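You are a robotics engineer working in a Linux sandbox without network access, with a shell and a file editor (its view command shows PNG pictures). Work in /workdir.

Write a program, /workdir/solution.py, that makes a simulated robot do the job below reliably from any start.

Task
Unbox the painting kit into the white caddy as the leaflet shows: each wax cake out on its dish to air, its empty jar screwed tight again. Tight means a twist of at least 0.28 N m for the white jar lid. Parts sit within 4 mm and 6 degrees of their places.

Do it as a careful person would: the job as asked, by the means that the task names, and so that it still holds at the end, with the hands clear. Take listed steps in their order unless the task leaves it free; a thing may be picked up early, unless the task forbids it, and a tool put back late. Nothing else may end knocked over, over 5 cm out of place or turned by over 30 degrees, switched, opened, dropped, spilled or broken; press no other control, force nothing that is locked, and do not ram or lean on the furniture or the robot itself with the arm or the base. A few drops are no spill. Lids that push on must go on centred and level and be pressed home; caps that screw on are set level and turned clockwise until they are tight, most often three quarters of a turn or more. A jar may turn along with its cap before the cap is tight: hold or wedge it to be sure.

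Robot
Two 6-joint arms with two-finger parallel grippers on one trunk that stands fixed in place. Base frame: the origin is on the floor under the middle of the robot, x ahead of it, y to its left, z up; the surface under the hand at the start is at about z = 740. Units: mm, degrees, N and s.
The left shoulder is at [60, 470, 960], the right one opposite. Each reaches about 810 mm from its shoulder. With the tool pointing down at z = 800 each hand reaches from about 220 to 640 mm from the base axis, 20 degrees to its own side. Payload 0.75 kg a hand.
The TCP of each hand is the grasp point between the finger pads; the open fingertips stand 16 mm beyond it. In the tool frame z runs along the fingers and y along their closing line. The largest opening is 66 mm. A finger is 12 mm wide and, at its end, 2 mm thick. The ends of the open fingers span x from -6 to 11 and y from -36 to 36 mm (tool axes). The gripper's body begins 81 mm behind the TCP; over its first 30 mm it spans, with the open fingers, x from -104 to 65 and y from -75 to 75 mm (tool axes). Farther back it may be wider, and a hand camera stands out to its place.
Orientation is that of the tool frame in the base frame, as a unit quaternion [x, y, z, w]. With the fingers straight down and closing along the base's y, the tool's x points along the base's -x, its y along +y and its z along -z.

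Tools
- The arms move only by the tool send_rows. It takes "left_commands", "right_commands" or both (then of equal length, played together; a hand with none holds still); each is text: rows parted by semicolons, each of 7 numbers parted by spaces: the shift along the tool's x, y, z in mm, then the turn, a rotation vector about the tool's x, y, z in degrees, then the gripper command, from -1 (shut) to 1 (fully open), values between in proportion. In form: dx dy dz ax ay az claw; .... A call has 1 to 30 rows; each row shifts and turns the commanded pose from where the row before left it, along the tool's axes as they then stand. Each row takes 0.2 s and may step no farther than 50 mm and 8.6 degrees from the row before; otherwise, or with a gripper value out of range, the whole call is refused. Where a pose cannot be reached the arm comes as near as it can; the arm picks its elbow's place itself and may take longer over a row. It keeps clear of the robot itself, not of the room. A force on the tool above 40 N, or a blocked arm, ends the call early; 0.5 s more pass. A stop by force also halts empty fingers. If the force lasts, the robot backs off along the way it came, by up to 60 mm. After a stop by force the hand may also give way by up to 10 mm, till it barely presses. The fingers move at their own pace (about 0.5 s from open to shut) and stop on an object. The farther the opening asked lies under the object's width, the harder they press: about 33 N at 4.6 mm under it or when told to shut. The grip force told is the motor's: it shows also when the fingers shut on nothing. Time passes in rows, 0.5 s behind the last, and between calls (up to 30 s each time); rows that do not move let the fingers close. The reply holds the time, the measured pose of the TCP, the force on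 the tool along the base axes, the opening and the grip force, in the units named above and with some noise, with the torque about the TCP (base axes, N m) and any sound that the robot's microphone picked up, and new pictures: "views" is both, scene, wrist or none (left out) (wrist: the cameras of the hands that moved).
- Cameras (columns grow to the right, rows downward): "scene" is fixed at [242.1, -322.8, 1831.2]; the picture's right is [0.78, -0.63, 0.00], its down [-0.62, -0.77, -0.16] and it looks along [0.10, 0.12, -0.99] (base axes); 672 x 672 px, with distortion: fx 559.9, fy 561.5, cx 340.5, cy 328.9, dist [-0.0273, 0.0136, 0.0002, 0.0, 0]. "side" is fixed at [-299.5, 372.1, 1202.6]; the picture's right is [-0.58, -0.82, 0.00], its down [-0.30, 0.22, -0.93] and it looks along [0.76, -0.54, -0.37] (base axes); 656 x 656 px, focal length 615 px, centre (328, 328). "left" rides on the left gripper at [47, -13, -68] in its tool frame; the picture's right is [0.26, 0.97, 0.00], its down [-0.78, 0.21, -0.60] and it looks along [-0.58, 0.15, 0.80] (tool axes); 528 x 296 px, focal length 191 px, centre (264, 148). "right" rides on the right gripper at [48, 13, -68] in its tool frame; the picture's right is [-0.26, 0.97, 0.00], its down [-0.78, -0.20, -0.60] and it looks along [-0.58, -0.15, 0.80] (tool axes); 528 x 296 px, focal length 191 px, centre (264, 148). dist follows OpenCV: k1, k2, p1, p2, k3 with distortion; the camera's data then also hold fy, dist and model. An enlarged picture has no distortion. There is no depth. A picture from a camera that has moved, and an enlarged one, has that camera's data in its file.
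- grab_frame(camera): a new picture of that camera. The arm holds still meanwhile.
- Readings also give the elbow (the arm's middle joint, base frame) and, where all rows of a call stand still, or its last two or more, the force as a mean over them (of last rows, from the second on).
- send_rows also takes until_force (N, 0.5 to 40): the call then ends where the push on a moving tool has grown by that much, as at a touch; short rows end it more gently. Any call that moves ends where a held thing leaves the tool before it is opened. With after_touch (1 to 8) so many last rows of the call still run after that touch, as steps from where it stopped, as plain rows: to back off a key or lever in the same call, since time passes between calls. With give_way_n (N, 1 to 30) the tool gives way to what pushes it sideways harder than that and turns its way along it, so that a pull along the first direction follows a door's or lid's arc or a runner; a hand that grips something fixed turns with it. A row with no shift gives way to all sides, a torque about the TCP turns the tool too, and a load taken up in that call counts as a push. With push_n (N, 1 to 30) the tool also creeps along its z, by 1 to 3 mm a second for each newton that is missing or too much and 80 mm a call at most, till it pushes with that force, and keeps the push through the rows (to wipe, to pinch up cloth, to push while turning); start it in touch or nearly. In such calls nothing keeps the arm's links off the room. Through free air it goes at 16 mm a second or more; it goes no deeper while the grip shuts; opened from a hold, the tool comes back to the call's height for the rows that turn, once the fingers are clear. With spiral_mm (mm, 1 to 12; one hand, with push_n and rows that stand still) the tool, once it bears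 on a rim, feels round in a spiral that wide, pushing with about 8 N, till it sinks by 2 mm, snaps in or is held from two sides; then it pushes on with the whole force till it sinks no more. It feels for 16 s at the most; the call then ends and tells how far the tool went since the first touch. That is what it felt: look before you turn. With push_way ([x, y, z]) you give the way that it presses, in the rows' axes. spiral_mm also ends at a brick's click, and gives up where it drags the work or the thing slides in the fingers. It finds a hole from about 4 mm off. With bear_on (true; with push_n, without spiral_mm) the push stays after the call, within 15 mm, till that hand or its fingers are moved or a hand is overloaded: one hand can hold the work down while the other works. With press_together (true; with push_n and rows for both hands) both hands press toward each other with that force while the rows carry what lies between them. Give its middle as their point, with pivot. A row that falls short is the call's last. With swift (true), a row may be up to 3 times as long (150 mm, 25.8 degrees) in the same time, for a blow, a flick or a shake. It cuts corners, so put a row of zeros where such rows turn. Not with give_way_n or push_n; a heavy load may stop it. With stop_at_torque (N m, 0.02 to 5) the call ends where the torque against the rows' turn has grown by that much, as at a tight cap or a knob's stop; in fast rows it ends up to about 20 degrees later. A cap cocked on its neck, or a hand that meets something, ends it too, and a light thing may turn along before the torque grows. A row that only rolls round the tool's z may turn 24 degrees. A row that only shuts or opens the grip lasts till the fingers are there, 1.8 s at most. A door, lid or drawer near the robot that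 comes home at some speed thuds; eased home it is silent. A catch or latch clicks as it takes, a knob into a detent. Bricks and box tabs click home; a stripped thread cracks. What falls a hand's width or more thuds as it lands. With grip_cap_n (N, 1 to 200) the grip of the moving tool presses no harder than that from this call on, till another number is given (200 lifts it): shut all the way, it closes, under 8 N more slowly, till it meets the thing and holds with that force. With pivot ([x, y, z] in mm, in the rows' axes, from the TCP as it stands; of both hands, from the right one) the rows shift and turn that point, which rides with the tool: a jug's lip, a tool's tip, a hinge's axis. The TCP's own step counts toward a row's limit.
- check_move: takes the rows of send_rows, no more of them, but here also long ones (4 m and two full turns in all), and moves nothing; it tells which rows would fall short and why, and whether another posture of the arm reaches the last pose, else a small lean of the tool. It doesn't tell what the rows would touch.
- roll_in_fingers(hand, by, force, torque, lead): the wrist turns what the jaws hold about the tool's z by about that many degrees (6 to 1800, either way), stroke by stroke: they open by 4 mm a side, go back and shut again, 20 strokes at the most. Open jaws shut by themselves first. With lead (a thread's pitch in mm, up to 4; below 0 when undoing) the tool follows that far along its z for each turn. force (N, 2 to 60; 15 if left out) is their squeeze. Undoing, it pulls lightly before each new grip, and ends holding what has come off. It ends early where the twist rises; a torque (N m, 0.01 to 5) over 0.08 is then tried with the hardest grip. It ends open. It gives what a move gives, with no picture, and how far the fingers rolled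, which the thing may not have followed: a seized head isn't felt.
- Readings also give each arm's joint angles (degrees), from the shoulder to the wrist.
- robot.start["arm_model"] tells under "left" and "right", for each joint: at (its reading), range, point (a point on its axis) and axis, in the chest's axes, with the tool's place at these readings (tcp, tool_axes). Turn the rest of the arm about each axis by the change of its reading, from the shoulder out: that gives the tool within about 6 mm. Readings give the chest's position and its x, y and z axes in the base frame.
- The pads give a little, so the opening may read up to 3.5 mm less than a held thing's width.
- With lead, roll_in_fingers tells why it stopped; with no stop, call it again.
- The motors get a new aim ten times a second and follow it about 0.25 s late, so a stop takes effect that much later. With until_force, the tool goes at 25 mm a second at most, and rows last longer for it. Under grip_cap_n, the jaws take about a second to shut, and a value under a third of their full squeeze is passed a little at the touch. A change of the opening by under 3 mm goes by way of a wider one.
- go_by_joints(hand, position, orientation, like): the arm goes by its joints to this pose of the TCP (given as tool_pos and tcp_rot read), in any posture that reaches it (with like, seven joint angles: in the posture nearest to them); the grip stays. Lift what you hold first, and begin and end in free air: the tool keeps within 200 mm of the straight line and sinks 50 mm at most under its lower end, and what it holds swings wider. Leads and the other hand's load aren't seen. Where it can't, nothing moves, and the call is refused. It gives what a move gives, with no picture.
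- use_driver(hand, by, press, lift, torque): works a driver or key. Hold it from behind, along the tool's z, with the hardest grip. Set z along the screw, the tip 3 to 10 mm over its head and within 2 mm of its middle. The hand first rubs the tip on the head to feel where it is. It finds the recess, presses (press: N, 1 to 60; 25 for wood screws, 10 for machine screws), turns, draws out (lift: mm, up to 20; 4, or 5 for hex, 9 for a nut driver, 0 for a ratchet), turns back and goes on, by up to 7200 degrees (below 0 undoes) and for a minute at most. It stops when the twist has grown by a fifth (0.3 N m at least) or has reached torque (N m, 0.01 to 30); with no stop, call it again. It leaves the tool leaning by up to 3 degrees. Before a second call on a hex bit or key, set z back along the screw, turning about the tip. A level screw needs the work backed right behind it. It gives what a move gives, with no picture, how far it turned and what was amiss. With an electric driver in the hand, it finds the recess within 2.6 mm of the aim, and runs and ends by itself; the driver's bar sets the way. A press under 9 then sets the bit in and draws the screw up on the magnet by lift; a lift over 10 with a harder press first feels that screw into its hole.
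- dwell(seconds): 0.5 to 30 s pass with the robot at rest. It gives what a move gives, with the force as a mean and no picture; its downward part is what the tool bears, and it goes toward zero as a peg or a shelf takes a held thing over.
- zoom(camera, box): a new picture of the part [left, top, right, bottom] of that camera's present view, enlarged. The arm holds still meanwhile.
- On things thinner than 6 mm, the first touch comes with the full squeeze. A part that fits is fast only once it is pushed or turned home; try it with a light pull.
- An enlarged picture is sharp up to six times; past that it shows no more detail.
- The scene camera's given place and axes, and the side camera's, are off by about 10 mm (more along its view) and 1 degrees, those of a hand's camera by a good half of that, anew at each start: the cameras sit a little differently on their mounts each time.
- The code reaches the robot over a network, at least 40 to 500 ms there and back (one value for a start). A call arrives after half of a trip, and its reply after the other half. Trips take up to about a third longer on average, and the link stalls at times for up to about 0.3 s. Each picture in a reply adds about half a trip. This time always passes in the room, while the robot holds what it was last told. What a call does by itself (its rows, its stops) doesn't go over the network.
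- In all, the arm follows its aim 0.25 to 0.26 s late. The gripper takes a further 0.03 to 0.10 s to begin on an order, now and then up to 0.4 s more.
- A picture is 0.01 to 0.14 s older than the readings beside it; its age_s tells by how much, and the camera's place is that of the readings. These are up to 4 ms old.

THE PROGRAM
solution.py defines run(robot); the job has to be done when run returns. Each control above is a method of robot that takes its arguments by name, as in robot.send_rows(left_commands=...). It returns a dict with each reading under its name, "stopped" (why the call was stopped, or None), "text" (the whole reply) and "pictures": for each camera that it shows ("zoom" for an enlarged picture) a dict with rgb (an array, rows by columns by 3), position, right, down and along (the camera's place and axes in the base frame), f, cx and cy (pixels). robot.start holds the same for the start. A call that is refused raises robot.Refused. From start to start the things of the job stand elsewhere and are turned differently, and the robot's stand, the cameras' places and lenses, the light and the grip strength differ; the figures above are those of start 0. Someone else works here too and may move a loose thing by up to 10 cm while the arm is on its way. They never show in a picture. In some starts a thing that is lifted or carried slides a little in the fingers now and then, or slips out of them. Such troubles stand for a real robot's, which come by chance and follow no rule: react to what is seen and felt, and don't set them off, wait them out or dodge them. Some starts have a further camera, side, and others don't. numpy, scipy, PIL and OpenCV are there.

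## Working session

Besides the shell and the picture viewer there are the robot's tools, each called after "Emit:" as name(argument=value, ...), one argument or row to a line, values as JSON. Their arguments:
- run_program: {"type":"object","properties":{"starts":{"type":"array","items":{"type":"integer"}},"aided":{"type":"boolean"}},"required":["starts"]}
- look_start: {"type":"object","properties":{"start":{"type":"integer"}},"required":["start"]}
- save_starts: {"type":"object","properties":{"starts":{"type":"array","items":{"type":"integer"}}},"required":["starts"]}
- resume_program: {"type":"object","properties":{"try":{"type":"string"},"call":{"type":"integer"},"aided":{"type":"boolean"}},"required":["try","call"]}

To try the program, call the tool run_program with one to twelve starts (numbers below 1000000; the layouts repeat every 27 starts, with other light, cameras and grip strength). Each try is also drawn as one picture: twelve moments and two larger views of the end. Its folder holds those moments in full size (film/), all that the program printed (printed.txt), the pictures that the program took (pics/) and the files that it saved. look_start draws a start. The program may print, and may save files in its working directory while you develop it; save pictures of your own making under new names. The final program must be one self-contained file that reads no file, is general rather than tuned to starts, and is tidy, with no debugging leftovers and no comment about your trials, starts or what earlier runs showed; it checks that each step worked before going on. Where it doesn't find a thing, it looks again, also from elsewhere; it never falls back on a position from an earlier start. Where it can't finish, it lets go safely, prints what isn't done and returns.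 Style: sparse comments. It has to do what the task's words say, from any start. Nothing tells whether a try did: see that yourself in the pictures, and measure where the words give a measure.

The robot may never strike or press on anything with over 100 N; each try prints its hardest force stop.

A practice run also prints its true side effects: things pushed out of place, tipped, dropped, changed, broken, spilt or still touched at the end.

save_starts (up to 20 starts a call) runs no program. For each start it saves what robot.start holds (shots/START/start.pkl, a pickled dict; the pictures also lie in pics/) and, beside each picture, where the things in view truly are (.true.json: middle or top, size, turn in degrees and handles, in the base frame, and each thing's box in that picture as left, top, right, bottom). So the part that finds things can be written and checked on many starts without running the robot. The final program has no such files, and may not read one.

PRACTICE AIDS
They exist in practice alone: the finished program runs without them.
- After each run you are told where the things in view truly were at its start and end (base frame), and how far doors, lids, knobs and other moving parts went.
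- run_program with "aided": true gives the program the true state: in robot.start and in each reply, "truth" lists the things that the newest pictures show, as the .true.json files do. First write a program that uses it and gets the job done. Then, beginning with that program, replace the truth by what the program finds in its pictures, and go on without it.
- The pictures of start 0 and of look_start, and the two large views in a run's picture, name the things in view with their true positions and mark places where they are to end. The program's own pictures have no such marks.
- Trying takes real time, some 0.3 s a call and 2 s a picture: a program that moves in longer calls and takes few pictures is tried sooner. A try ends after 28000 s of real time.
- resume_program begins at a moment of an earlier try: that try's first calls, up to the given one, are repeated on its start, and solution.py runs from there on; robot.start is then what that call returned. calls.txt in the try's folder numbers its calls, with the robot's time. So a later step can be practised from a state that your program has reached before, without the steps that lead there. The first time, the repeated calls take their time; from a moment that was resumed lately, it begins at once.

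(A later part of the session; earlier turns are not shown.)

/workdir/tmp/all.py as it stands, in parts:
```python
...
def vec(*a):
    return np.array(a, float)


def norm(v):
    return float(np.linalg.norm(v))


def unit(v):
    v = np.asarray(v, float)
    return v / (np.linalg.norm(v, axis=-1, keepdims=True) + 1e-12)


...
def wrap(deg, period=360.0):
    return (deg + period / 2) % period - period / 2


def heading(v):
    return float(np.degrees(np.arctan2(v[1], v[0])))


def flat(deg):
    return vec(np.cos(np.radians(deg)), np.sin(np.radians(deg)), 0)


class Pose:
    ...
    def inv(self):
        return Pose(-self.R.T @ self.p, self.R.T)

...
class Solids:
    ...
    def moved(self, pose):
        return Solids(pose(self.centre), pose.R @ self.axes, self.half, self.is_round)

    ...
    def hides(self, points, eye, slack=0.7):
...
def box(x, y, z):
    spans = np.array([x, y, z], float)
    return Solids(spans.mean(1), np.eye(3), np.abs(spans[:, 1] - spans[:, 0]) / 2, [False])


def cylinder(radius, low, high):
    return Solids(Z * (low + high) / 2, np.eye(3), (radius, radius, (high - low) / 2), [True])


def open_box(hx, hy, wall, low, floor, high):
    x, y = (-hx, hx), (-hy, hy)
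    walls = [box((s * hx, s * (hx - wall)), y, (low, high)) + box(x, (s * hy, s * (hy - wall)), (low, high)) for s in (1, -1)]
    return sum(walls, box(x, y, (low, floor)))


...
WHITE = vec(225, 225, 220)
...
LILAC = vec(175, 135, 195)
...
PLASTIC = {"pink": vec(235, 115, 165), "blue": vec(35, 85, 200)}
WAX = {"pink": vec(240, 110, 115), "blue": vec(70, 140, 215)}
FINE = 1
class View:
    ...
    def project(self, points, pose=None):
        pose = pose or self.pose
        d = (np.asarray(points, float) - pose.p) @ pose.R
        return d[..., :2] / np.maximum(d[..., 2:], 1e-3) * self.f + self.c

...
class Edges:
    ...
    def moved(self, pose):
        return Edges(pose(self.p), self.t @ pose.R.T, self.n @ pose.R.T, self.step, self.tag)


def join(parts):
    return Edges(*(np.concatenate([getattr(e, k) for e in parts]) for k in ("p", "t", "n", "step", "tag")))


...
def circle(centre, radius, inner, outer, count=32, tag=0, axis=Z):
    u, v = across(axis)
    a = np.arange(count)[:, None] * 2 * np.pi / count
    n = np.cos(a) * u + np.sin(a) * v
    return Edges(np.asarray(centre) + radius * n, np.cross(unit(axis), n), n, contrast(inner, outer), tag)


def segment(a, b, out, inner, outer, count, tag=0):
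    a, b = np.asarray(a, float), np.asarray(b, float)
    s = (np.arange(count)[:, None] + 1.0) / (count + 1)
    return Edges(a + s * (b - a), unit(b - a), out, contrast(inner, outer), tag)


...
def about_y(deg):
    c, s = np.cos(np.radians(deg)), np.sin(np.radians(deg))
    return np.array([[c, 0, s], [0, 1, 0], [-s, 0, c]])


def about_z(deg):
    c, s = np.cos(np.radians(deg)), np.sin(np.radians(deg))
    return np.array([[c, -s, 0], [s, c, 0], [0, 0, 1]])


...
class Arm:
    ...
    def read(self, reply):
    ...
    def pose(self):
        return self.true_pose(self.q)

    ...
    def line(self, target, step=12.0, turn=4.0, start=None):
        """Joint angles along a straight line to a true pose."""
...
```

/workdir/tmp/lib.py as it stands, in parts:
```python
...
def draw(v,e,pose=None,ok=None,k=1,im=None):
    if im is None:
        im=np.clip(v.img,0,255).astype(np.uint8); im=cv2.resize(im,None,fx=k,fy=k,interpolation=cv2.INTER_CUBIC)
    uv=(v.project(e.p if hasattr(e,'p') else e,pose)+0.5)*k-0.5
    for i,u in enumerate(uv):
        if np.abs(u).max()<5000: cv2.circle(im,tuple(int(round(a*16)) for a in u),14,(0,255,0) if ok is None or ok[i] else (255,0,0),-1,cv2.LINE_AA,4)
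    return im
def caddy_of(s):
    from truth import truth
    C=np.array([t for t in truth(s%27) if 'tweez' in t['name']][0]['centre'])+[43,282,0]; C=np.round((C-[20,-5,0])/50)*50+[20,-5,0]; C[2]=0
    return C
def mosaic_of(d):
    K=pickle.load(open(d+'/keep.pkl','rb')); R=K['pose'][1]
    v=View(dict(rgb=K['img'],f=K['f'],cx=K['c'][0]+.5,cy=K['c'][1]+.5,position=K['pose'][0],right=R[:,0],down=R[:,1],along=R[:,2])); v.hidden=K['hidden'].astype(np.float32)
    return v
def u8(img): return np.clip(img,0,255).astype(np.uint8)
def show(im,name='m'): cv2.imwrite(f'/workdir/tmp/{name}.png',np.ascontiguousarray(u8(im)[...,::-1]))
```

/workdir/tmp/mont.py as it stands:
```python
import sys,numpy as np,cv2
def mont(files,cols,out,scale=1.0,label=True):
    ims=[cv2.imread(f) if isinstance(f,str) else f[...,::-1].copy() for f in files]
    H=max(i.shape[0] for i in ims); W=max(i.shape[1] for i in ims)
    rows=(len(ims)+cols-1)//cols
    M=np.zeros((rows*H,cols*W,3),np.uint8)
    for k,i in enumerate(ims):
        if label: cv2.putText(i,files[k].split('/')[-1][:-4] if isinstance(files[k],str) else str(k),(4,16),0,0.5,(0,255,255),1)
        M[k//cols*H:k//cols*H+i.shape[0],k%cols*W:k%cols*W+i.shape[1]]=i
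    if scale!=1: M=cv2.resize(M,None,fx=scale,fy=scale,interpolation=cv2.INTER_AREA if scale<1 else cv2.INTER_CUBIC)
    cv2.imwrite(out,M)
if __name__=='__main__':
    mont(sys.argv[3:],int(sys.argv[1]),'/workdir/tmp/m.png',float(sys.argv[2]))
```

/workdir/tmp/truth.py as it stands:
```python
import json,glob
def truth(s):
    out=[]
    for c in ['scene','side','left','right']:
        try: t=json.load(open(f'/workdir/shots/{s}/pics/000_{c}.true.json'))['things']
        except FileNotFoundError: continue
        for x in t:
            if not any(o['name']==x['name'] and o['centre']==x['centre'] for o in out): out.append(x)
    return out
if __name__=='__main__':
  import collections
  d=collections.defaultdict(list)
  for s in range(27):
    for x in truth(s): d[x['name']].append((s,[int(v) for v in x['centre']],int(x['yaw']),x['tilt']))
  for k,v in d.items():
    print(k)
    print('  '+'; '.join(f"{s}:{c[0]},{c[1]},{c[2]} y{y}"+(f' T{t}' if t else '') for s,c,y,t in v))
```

View /workdir/tmp/m.png

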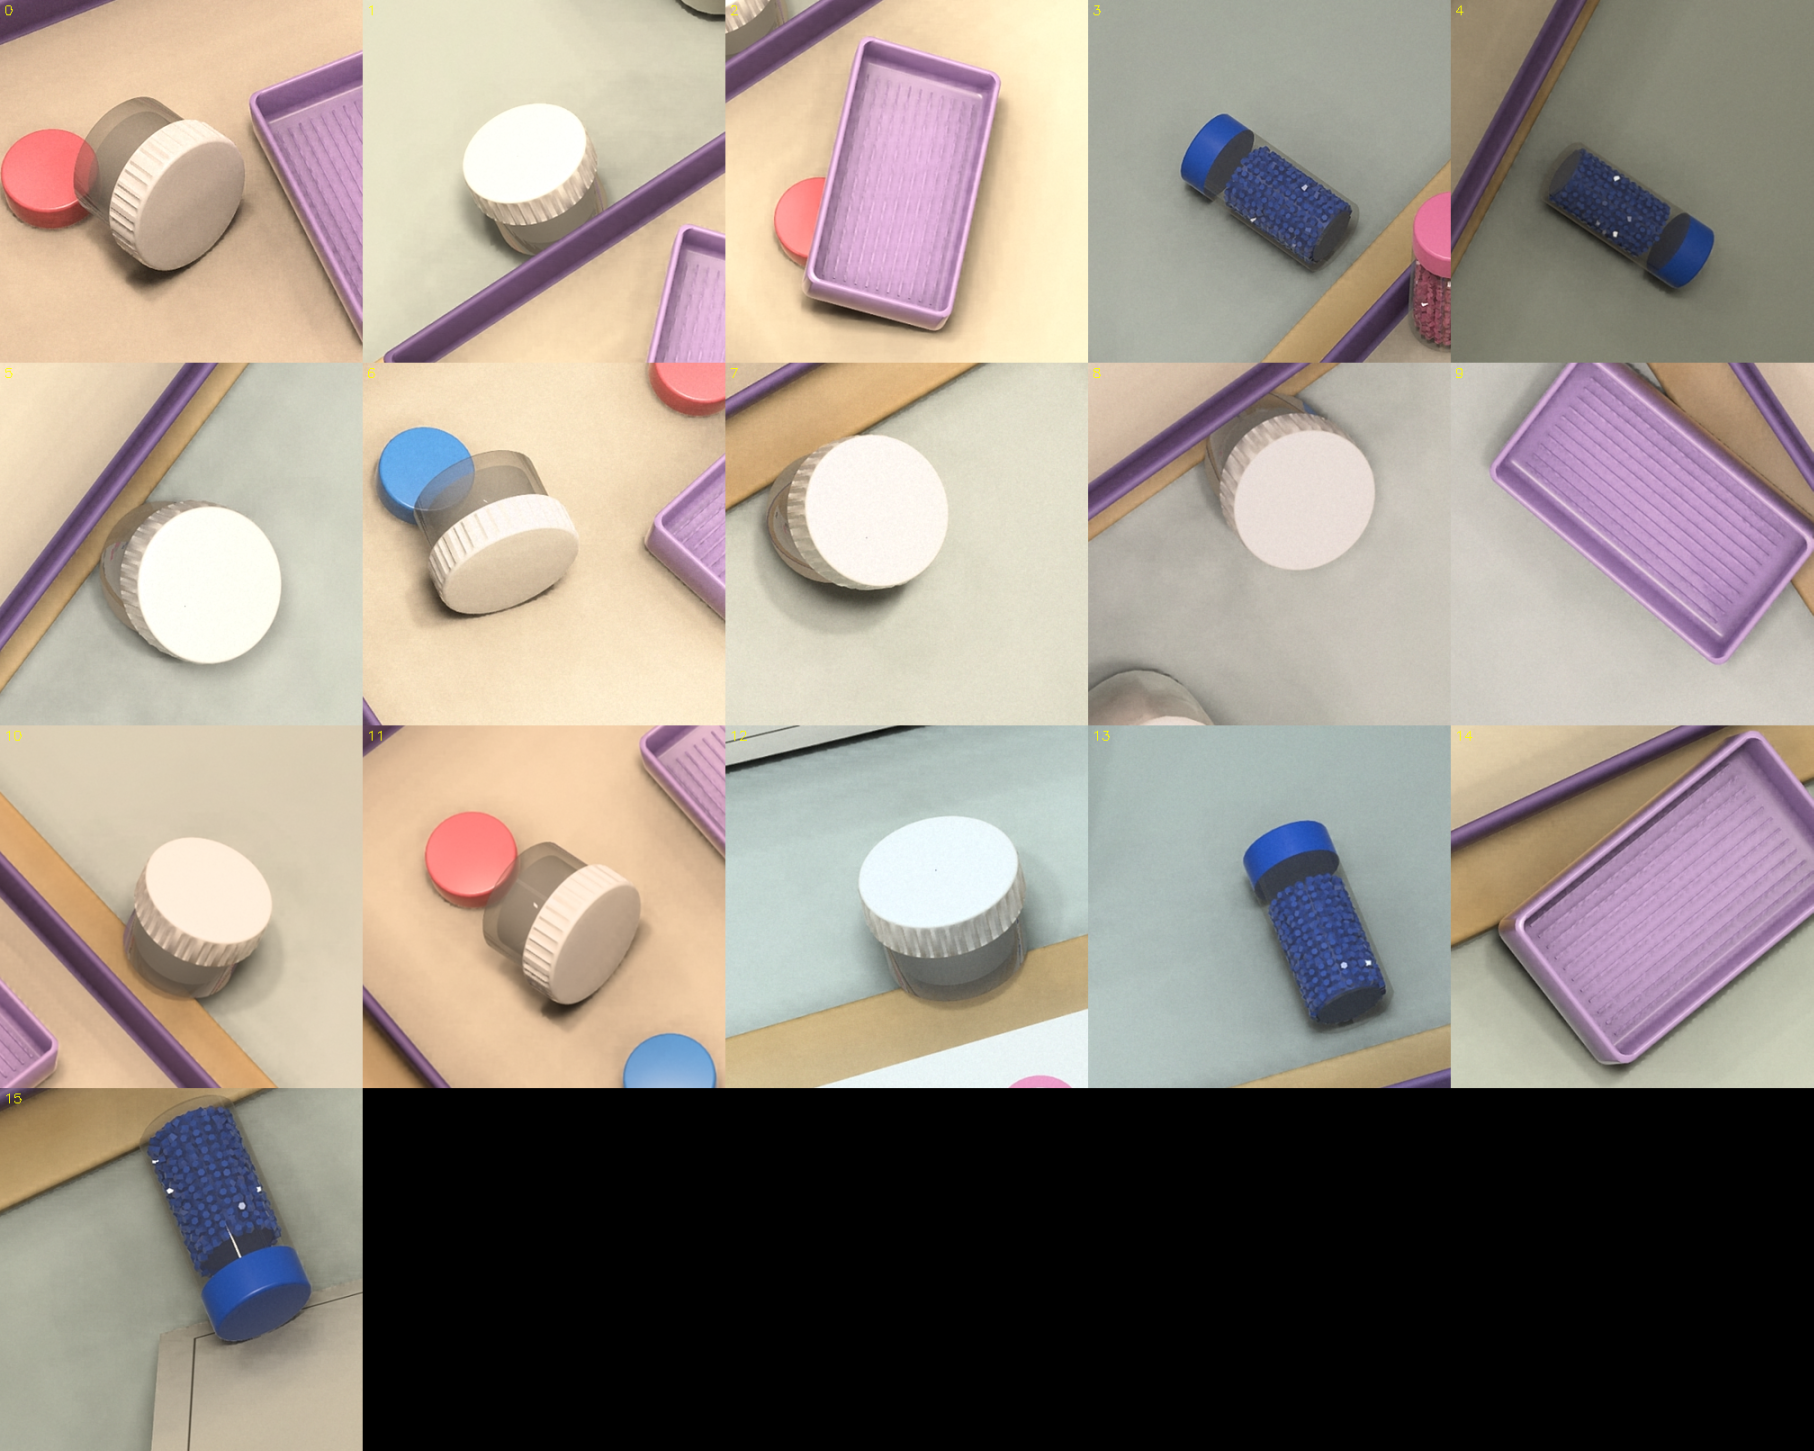

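```bash
cd /workdir && cat > tmp/t1.py <<'E'
exec(open('/workdir/tmp/lib.py').read())
from truth import truth
for s in range(27):
    C=caddy_of(s); T=truth(s)
    f=lambda n:[((np.array(t['centre'])-C).astype(int).tolist(),t['tilt']) for t in T if t['name']==n]
    print(s,C[:2].astype(int),'jars',*f('wax jar'),'pink',*f('pink wax cake'),'blue',*f('blue wax cake'))
ims=[]
for d in sorted(glob.glob('runs/011*')):
    for l in pickle.load(open(d+'/log.pkl','rb')):
        if 'cam' in l:
            ims.append(list(l['r']['pictures'].values())[0]['rgb'])
mont([ims[i] for i in (1,2,3,5,6,7,9,10,11,13,14,15)],3,'tmp/m.png',1.1)
E
python3 tmp/t1.py
```

```text
0 [ 470 -155] jars ([-79, 364, 767], 0) ([-131, 419, 754], 0) pink ([-105, 330, 758], 0) blue ([-105, 234, 758], 0)
1 [420 -55] jars ([-131, 418, 758], 16) ([-100, 285, 767], 0) pink ([-105, 330, 758], 0) blue ([-105, 234, 758], 0)
2 [420 -55] jars ([-99, 233, 767], 0) ([-129, 91, 763], 0) pink ([-105, 330, 758], 0) blue ([-100, 233, 762], 0)
3 [420 -55] jars ([-130, 89, 763], 0) ([-80, 309, 773], 82) pink ([-104, 331, 758], 0) blue ([-105, 234, 758], 0)
4 [ 470 -105] jars ([-85, 415, 759], 18) ([-158, 58, 763], 0) pink ([-103, 328, 758], 0) blue ([-105, 234, 758], 0)
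5 [470 -55] jars ([-112, 367, 767], 0) ([-155, 73, 763], 0) pink ([-105, 330, 758], 0) blue ([-105, 234, 758], 0)
6 [520 -55] jars ([-161, 128, 763], 0) ([13, 323, 767], 0) pink ([-105, 330, 758], 0) blue ([-105, 234, 758], 0)
7 [470 -55] jars ([-123, 419, 754], 0) ([-138, 292, 767], 0) pink ([-105, 330, 758], 0) blue ([-105, 234, 758], 0)
8 [420 -55] jars ([154, 313, 754], 0) ([-69, 419, 758], 16) pink ([-105, 330, 758], 0) blue ([-105, 234, 758], 0)
9 [420 -55] jars ([-85, 238, 773], 82) ([155, 302, 758], 15) pink ([-103, 329, 758], 0) blue ([-113, 236, 758], 0)
10 [420 -55] jars ([-63, 413, 759], 20) pink ([-105, 330, 758], 0) blue ([-105, 234, 758], 0)
11 [420 -55] jars ([-111, 367, 767], 0) ([67, 364, 767], 0) pink ([-105, 330, 758], 0) blue ([-105, 234, 758], 0)
12 [ 520 -105] jars ([147, 247, 760], 21) ([-101, 294, 773], 83) pink ([-106, 332, 758], 0) blue ([-105, 234, 758], 0)
13 [ 470 -105] jars ([-165, 140, 763], 0) ([41, 213, 767], 0) pink ([-105, 330, 758], 0) blue ([-105, 234, 758], 0)
14 [ 420 -105] jars ([-39, 364, 767], 0) ([-116, 368, 767], 0) pink ([-105, 330, 758], 0) blue ([-105, 234, 758], 0)
15 [420 -55] jars ([-112, 298, 767], 0) ([145, 56, 760], 23) pink ([-104, 333, 758], 0) blue ([-105, 234, 758], 0)
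16 [420 -55] jars ([-97, 424, 754], 0) ([49, 324, 767], 0) pink ([-105, 330, 758], 0) blue ([-105, 234, 758], 0)
17 [420 -55] jars ([60, 213, 767], 0) ([-86, 352, 773], 82) pink ([-108, 327, 758], 0) blue ([-105, 234, 758], 0)
18 [ 470 -105] jars ([-164, 0, 763], 0) ([-147, 119, 763], 0) pink ([-105, 330, 762], 0) blue ([-105, 234, 758], 0)
19 [420 -55] jars ([-138, 413, 759], 19) ([-134, -3, 763], 0) pink ([-105, 330, 758], 0) blue ([-105, 234, 758], 0)
20 [420 -55] jars ([-141, 35, 763], 0) ([-142, -58, 763], 0) pink ([-105, 330, 758], 0) blue ([-105, 234, 758], 0)
21 [420 -55] jars ([-140, 308, 767], 0) ([-56, 413, 759], 20) pink ([-106, 330, 758], 0) blue ([-105, 234, 758], 0)
22 [ 470 -105] jars ([20, 199, 767], 0) ([-146, 420, 754], 0) pink ([-105, 330, 758], 0) blue ([-107, 234, 762], 0)
23 [470 -55] jars ([-139, 421, 754], 0) ([-146, 98, 763], 0) pink ([-105, 330, 758], 0) blue ([-105, 234, 758], 0)
24 [470 -55] jars ([-110, 272, 767], 0) ([-119, 197, 767], 0) pink ([-105, 330, 758], 0) blue ([-105, 234, 758], 0)
25 [520 -55] jars ([-152, 130, 763], 0) ([69, 327, 767], 0) pink ([-105, 330, 758], 0) blue ([-105, 234, 758], 0)
26 [ 470 -105] jars ([-135, 88, 763], 0) ([-92, 268, 767], 0) pink ([-105, 330, 758], 0) blue ([-109, 231, 758], 0)
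```

View /workdir/tmp/m.png

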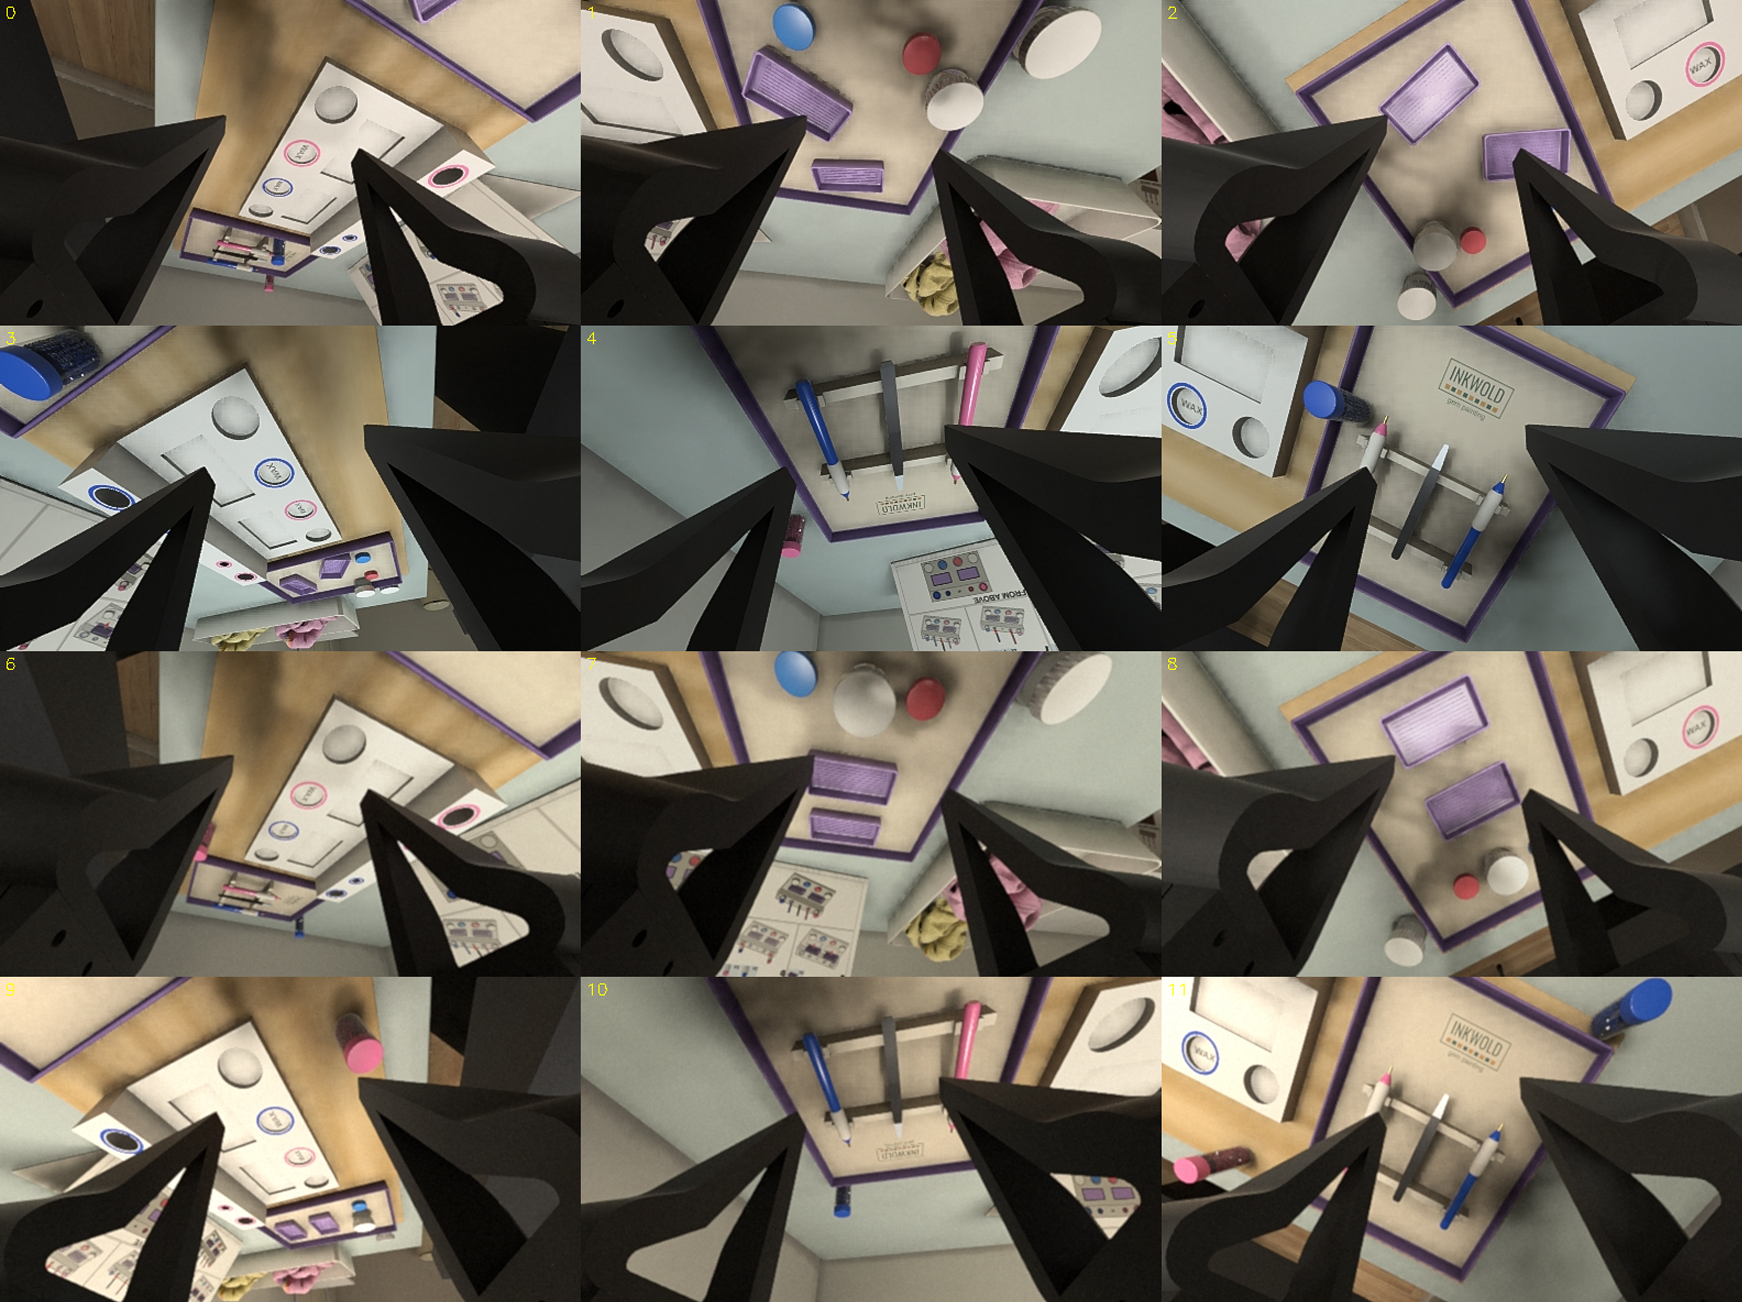

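```bash
cd /workdir && cat > tmp/t1.py <<'E'
exec(open('/workdir/tmp/lib.py').read())
best=None
for d in sorted(glob.glob('runs/01[12]*')):
    v=mosaic_of(d); print(d,v.pose.p)
    o=norm(v.pose.p[:2]-[-43,-282])
    if best is None or o<best[0]: best=(o,d)
print(best); v=mosaic_of(best[1]); k=11
ims=[]
for y0,z in ((-227,778),(-282,776),(-337,778)):
    y,x=np.mgrid[y0+16:y0-16:-1/k,-112:28:1/k]
    im=u8(cv2.remap(v.img,v.project(np.dstack([x,y,x*0+z])).astype(np.float32),None,cv2.INTER_CUBIC)).copy()
    for xx in range(-110,28,5): cv2.line(im,((xx+112)*k,0),((xx+112)*k,12 if xx%10 else 25),(255,0,0)); 
    for xx in range(-110,28,10): cv2.putText(im,str(xx),((xx+112)*k,36),0,0.45,(255,0,0))
    for yy in range(-15,16,1): cv2.line(im,(0,(16+yy)*k),(8 if yy%5 else 25,(16+yy)*k),(255,0,0))
    ims.append(im)
show(np.vstack(ims))
E
python3 tmp/t1.py
```

```text
runs/011_start27 [-356.14 -210.8  2137.9 ]
runs/011_start28 [  28.93  337.34 2196.78]
runs/012_start29 [ -63.94  124.38 2124.36]
runs/012_start30 [-231.25 -343.86 1760.47]
runs/012_start31 [-235.25 -127.34 1778.53]
runs/012_start32 [-379.72  386.95 2117.84]
runs/012_start34 [-301.67  -69.55 1886.16]
runs/012_start35 [ 175.31  180.5  2153.98]
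runs/012_start36 [ 236.99 -186.92 1790.5 ]
runs/012_start37 [   6.58  115.24 1893.12]
runs/012_start39 [-265.2  -109.15 1758.22]
runs/012_start42 [-470.6   132.   2056.92]
runs/012_start43 [ 258.64 -108.95 1819.52]
runs/012_start45 [-259.66  135.26 1772.86]
(198.1584472117181, 'runs/012_start30')
```

View /workdir/tmp/m.png

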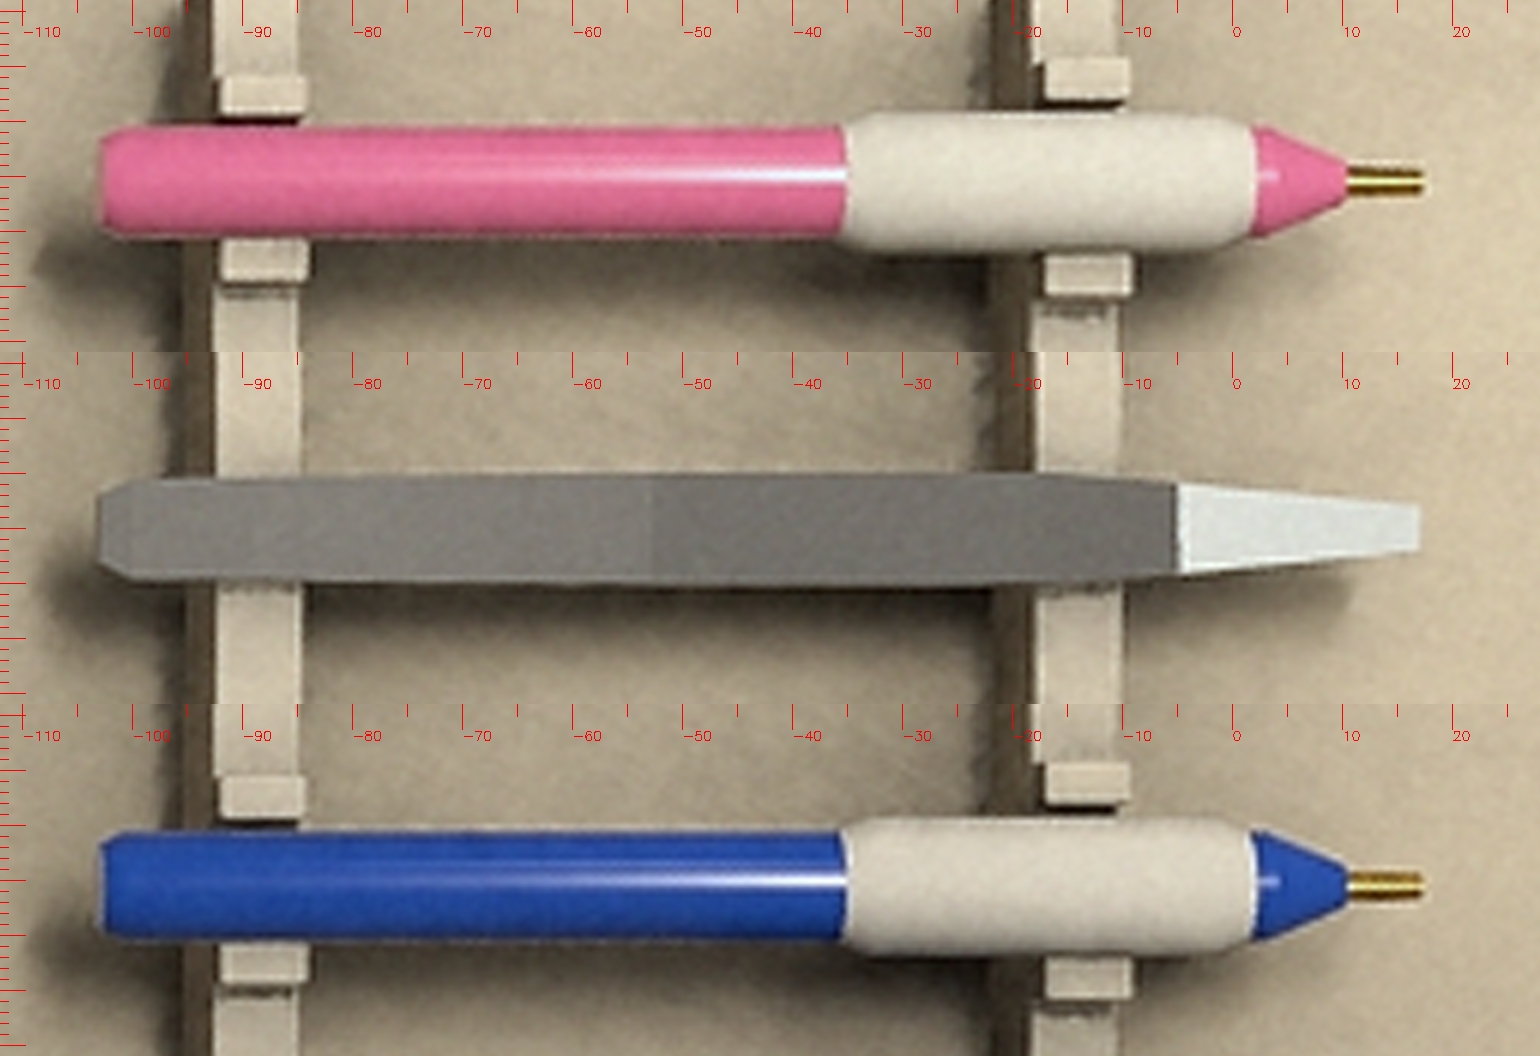

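```bash
cd /workdir
cat > src/g_things.py <<'E'


# ---------------------------------------------------------------- the parts of the kit
# A part's frame starts in its middle, with z up as the part is to stand in the caddy.

BACKGROUND = vec(195, 188, 172)
BEADS = {"pink": vec(125, 45, 70), "blue": vec(30, 45, 100)}
SMOKE, STEEL, BRASS = vec(135, 130, 118), vec(95, 95, 90), vec(130, 100, 35)


def flanks(radii, low, high, eye, inner, outer, count):
    """The two outlines of a cone or cylinder that stands along z."""
    half = np.degrees(np.arccos(min(radii[0] / max(norm(eye[:2]), 1e-6), 1)))
    normals = [flat(heading(eye) + s * half) for s in (1, -1)]
    e = join([segment(n * radii[0] + Z * low, n * radii[1] + Z * high, n, inner, outer, count) for n in normals])
    return e if half > 20 else e[:0]


def rim(radius, z, way, eye, inner, outer, count, bevel=0.6, crease=True):
    """What shows of the edge round a cylinder's top (way 1) or bottom (way -1)."""
    e = circle(Z * z, radius, inner, outer, count)
    flank, face = ((eye - e.p) * e.n).sum(1) > 0, (eye[2] - z) * way > 0
    e.n = unit(e.n + way * Z)
    e.p = e.p - 0.41 * bevel * e.n
    e.step[flank & face] = 0
    return e[(flank != face) | (flank & face & crease)]


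def block(half, eye, inner, gap, bevel):
    """The outline of a box, and the creases round its top."""
    parts, faces = [], [s * a for a in np.eye(3) for s in (1, -1)]
    for k, a in enumerate(faces):
        for b in faces[k // 2 * 2 + 2:]:
            shown, along = [eye @ n > half @ np.abs(n) for n in (a, b)], np.cross(a, b)
            if shown[0] != shown[1] or (all(shown) and b[2] > 0):
                middle, reach = (a + b) * (half - bevel * (0.3 if along[2] == 0 else 0.9)), along * half - along * 2
                parts.append(segment(middle - reach, middle + reach, unit(a + b), inner, None if all(shown) else BACKGROUND,
                                     max(2, int(2 * norm(reach) / gap))))
    return join(parts)


def filling(radius, heights):
    return np.array([flat(a) * radius + Z * z for z in heights for a in (0, 90, 180, 270)])


class Thing:
    period = 0.0
    leans = (0.0,)
    hue, tolerance, least = 0.0, 14.0, 0.25

    def __init__(self, colour=None):
        self.colour, self.name = colour, " ".join(filter(None, (colour, self.noun)))
        self.pose, self.cov, self.level = None, None, True

    def tint(self, red, blue, light):
        """How much each pixel looks like this part."""
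        off = np.abs(wrap(np.degrees(np.arctan2(blue + 0.03, red)) - self.hue))
        return np.clip(2 - off / self.tolerance, 0, 1) * np.clip(np.hypot(red, blue + 0.03) / self.least * 2 - 1, 0, 1)

    def body(self, pose=None):
        return self.solids.moved(pose or self.pose)

    def stances(self):
        """The orientations in which it can rest on a level surface."""
        steps = int(max(self.solids.half.max() / 1.4, 24))
        for lean in self.leans:
            span = self.period if lean % 180 == 0 else 360.0
            for turn in np.linspace(0, span, max(int(steps * span / 180 / (1 + (lean % 180 > 0))), 1), endpoint=False):
                yield about_z(turn) @ about_y(lean)

    def depth(self, R):
        """How far its lowest point lies under its middle."""
        s, down = self.solids, -R[2]
        reach = np.abs(down @ s.axes) * s.half
        reach[s.is_round, :2] = (np.hypot(*reach[s.is_round, :2].T) / 2)[:, None]
        return float((s.centre @ down + reach.sum(1)).max())


class Cake(Thing):
    noun, half, width = "wax cake", 5.0, 29.0
    solids, core = cylinder(14.5, -5, 5), np.vstack([filling(10, (2,)), filling(4, (0,))])

    def __init__(self, colour):
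        super().__init__(colour)
        self.hue = {"pink": 5.0, "blue": 143.0}[colour]

    def outline(self, eye):
        c = WAX[self.colour]
        return join([flanks((14.5, 14.5), -4, 4, eye, c, BACKGROUND, 2)]
                    + [rim(14.5, 5 * s, s, eye, c, BACKGROUND, 32, 1.0, False) for s in (1, -1)])


class Jar(Thing):
    noun, half, width = "jar", 15.5, 43.0
    leans = (0.0, 82.5, 180.0)
    solids, core = cylinder(21.5, 3.5, 15.5) + cylinder(19, -15.5, 3.5), np.vstack([filling(14, (13,)), filling(6, (11,))])

    def tint(self, red, blue, light):
        return np.clip(2 - np.hypot(red - 0.01, blue + 0.05) / 0.11, 0, 1) * np.clip((light - 4.2) / 0.3, 0, 1)

    def outline(self, eye):
        lid = join([flanks((21.3, 21.3), 4, 15, eye, WHITE, None, 3), rim(21.2, 15.5, 1, eye, WHITE, None, 44),
                    rim(21.3, 3.5, -1, eye, WHITE, None, 36)])
        glass = flanks((19, 19), -15, 3, eye, SMOKE, BACKGROUND, 5) + rim(19, -15.5, -1, eye, SMOKE, BACKGROUND, 32, 1.5, False)
        glass.tag[:] = FINE
        return lid + glass[~cylinder(25, 3.5, 15.5).hides(glass.p, eye, 0)]


class Tray(Thing):
    noun, half, width, period = "lilac tray", 8.0, 48.0, 180.0
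    hue, tolerance, least = 58.0, 14.0, 0.2
    solids, core = open_box(44, 24, 2.4, -8, -4, 8), np.mgrid[-36:37:18, -15:16:15, 0:1].reshape(3, -1).T

    def tint(self, red, blue, light):
        return super().tint(red, blue, light) * np.clip((light - 4.3) / 0.3, 0, 1)

    def outline(self, eye):
        return block(vec(44, 24, 8), eye, LILAC, 4.0, 1.2)


class Tube(Thing):
    noun, half, width = "tube", 27.0, 25.0
    leans = (0.0, 90.0, 180.0)
    solids, core = cylinder(12.5, -27, 27), np.vstack([filling(7, (23, 20)), filling(4, (-18, -6, 6))])

    def __init__(self, colour):
        super().__init__(colour)
        self.hue = {"pink": 25.0, "blue": 130.0}[colour]

    def outline(self, eye):
        c, b = PLASTIC[self.colour], BEADS[self.colour]
        cap = join([flanks((12.5, 12.5), 16, 27, eye, c, BACKGROUND, 4), rim(12.5, 27, 1, eye, c, BACKGROUND, 32, 0.8, False),
                    rim(12.5, 16, -1, eye, c, None, 20, 0.3, False)[:None if eye[2] > 16 else 0]])
        beads = flanks((10.6, 10.6), -25, 12, eye, b, BACKGROUND, 9) + rim(10.6, -25.5, -1, eye, b, BACKGROUND, 16, 1, False)
        beads.tag[:] = FINE
        return cap + beads[~cylinder(14.5, 16, 27).hides(beads.p, eye, 0)]


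class Pen(Thing):
    noun, half, width = "pen", 60.0, 12.0
    leans = (90.0,)
    solids = cylinder(6.4, -46, -7.5) + cylinder(5.5, -7.5, 60) + cylinder(3, -53, -46) + cylinder(1.2, -60, -53)
    core = filling(1.5, (-48, 0, 14, 28, 42, 54))

    def __init__(self, colour):
        super().__init__(colour)
        self.hue = {"pink": 25.0, "blue": 130.0}[colour]

    def outline(self, eye):
        c = PLASTIC[self.colour]
        e = join([flanks((5, 5), -6, 58, eye, c, BACKGROUND, 16), flanks((1.8, 5), -53, -46, eye, c, BACKGROUND, 3),
                  flanks((6.4, 6.4), -42, -10, eye, WHITE, None, 7), rim(5, 60, 1, eye, c, BACKGROUND, 14, 1.5, False)])
        for z, way in ((-7.5, -1), (-44.7, 1)):
            joint = circle(Z * z, 5.1, c, WHITE, 14)
            joint = joint[(unit(eye - joint.p) * joint.n).sum(1) > 0.45]
            joint.n[:] = way * Z
            e = e + joint
        return e


class Tweezers(Thing):
    noun, half, width, period = "tweezers", 60.0, 10.0, 180.0
    leans = (90.0,)
    solids = box((-2.5, 2.5), (-5, 5), (-38, 60)) + box((-2, 2), (-3.2, 3.2), (-60, -38))
    core = filling(1.0, (-32, -15, 0, 15, 30, 45, 55))

    def tint(self, red, blue, light):
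        return np.clip(2 - np.hypot(red - 0.02, blue + 0.06) / 0.12, 0, 1) * np.clip((5.15 - light) / 0.15, 0, 1)

    def outline(self, eye):
        face, parts = np.sign(eye[0]), []
        for s in (1, -1):
            for (z0, y0, x0), (z1, y1, x1), count in zip(TWEEZERS_SHAPE, TWEEZERS_SHAPE[1:], (6, 3, 8, 10)):
                side = -face if s * eye[1] > 5 else face
                inner, outer = (WHITE, None) if z0 < -50 else (STEEL, BACKGROUND)
                parts.append(segment((side * x0, s * y0, z0), (side * x1, s * y1, z1), s * Y, inner, outer, count))
        return join(parts + [segment((face * 2.5, -4, -38), (face * 2.5, 4, -38), -Z, STEEL, WHITE, 4),
                             segment((face * (1 - 2 * (eye[2] > 60)), -3.5, 60), (face * (1 - 2 * (eye[2] > 60)), 3.5, 60), Z, STEEL, BACKGROUND, 3)])


TWEEZERS_SHAPE = ((-60, 2.1, 1.2), (-38, 4.1, 2.5), (-25, 5, 2.5), (10, 5, 2.2), (57, 4.5, 1.0))
E
cat > tmp/t2.py <<'E'
exec(open('/workdir/tmp/lib.py').read())
from truth import truth
def true_things(T,C):
    out=[]
    lids=[t for t in T if 'lid' in t['name']]
    for t in T:
        n=t['name']; c=np.array(t['centre'])-C; col=n.split()[0]
        R=about_z(t['yaw'])@about_y(t['tilt'])
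        if 'cake' in n: th=Cake(col)
        elif n=='wax jar':
            th=Jar(); 
            if t['tilt'] and lids:
                l=min(lids,key=lambda l:norm(np.array(l['centre'])-t['centre'])); d=np.array(l['centre'])-t['centre']; R=about_z(heading(d))@about_y(t['tilt'])
            c=c+R[:,2]*1.5
        elif 'tray' in n: th=Tray()
        elif 'tube' in n: th=Tube(col)
        elif 'pen' in n: th=Pen(col); R=about_y(-90)
        elif 'tweez' in n: th=Tweezers(); R=about_y(-90)
        else: continue
        th.pose=Pose(c,R); th.t=t; out.append(th)
    return out
def survey_truth(d):
    s=int(d.split('start')[1]); K=pickle.load(open(d+'/keep.pkl','rb'))
    return true_things(K['truth'][1] if 'truth' in K else truth(s%27),caddy_of(s))
def crop(v,th,pose=None,k=3,r=60,ok=None,e=None):
    pose=pose or th.pose
    u=v.project(pose.p).astype(int); e=th.outline(pose.inv()(v.pose.p)).moved(pose) if e is None else e
    import copy; w=copy.copy(v); a=np.clip(u-r,0,v.size.astype(int)-2*r); w.img=v.img[a[1]:a[1]+2*r,a[0]:a[0]+2*r]; w.c=v.c-a
    return draw(w,e,ok=ok,k=k)
if __name__=='__main__':
  ims=[]
  for s in (30,32,43):
    d=f'runs/012_start{s}'; v=mosaic_of(d)
    T=survey_truth(d)
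    for th in T:
        if s==30 or isinstance(th,(Tube,Jar)) and th.t['tilt']==0 or isinstance(th,Tray) and s==32: ims.append(crop(v,th,r=120 if th.half>50 else 90 if isinstance(th,Tray) else 60,k=1.5 if th.half>50 else 2 if isinstance(th,Tray) else 3))
  mont(ims[:20],5,'tmp/m.png')
E
python3 tmp/t2.py
```

```text
(no output)
```

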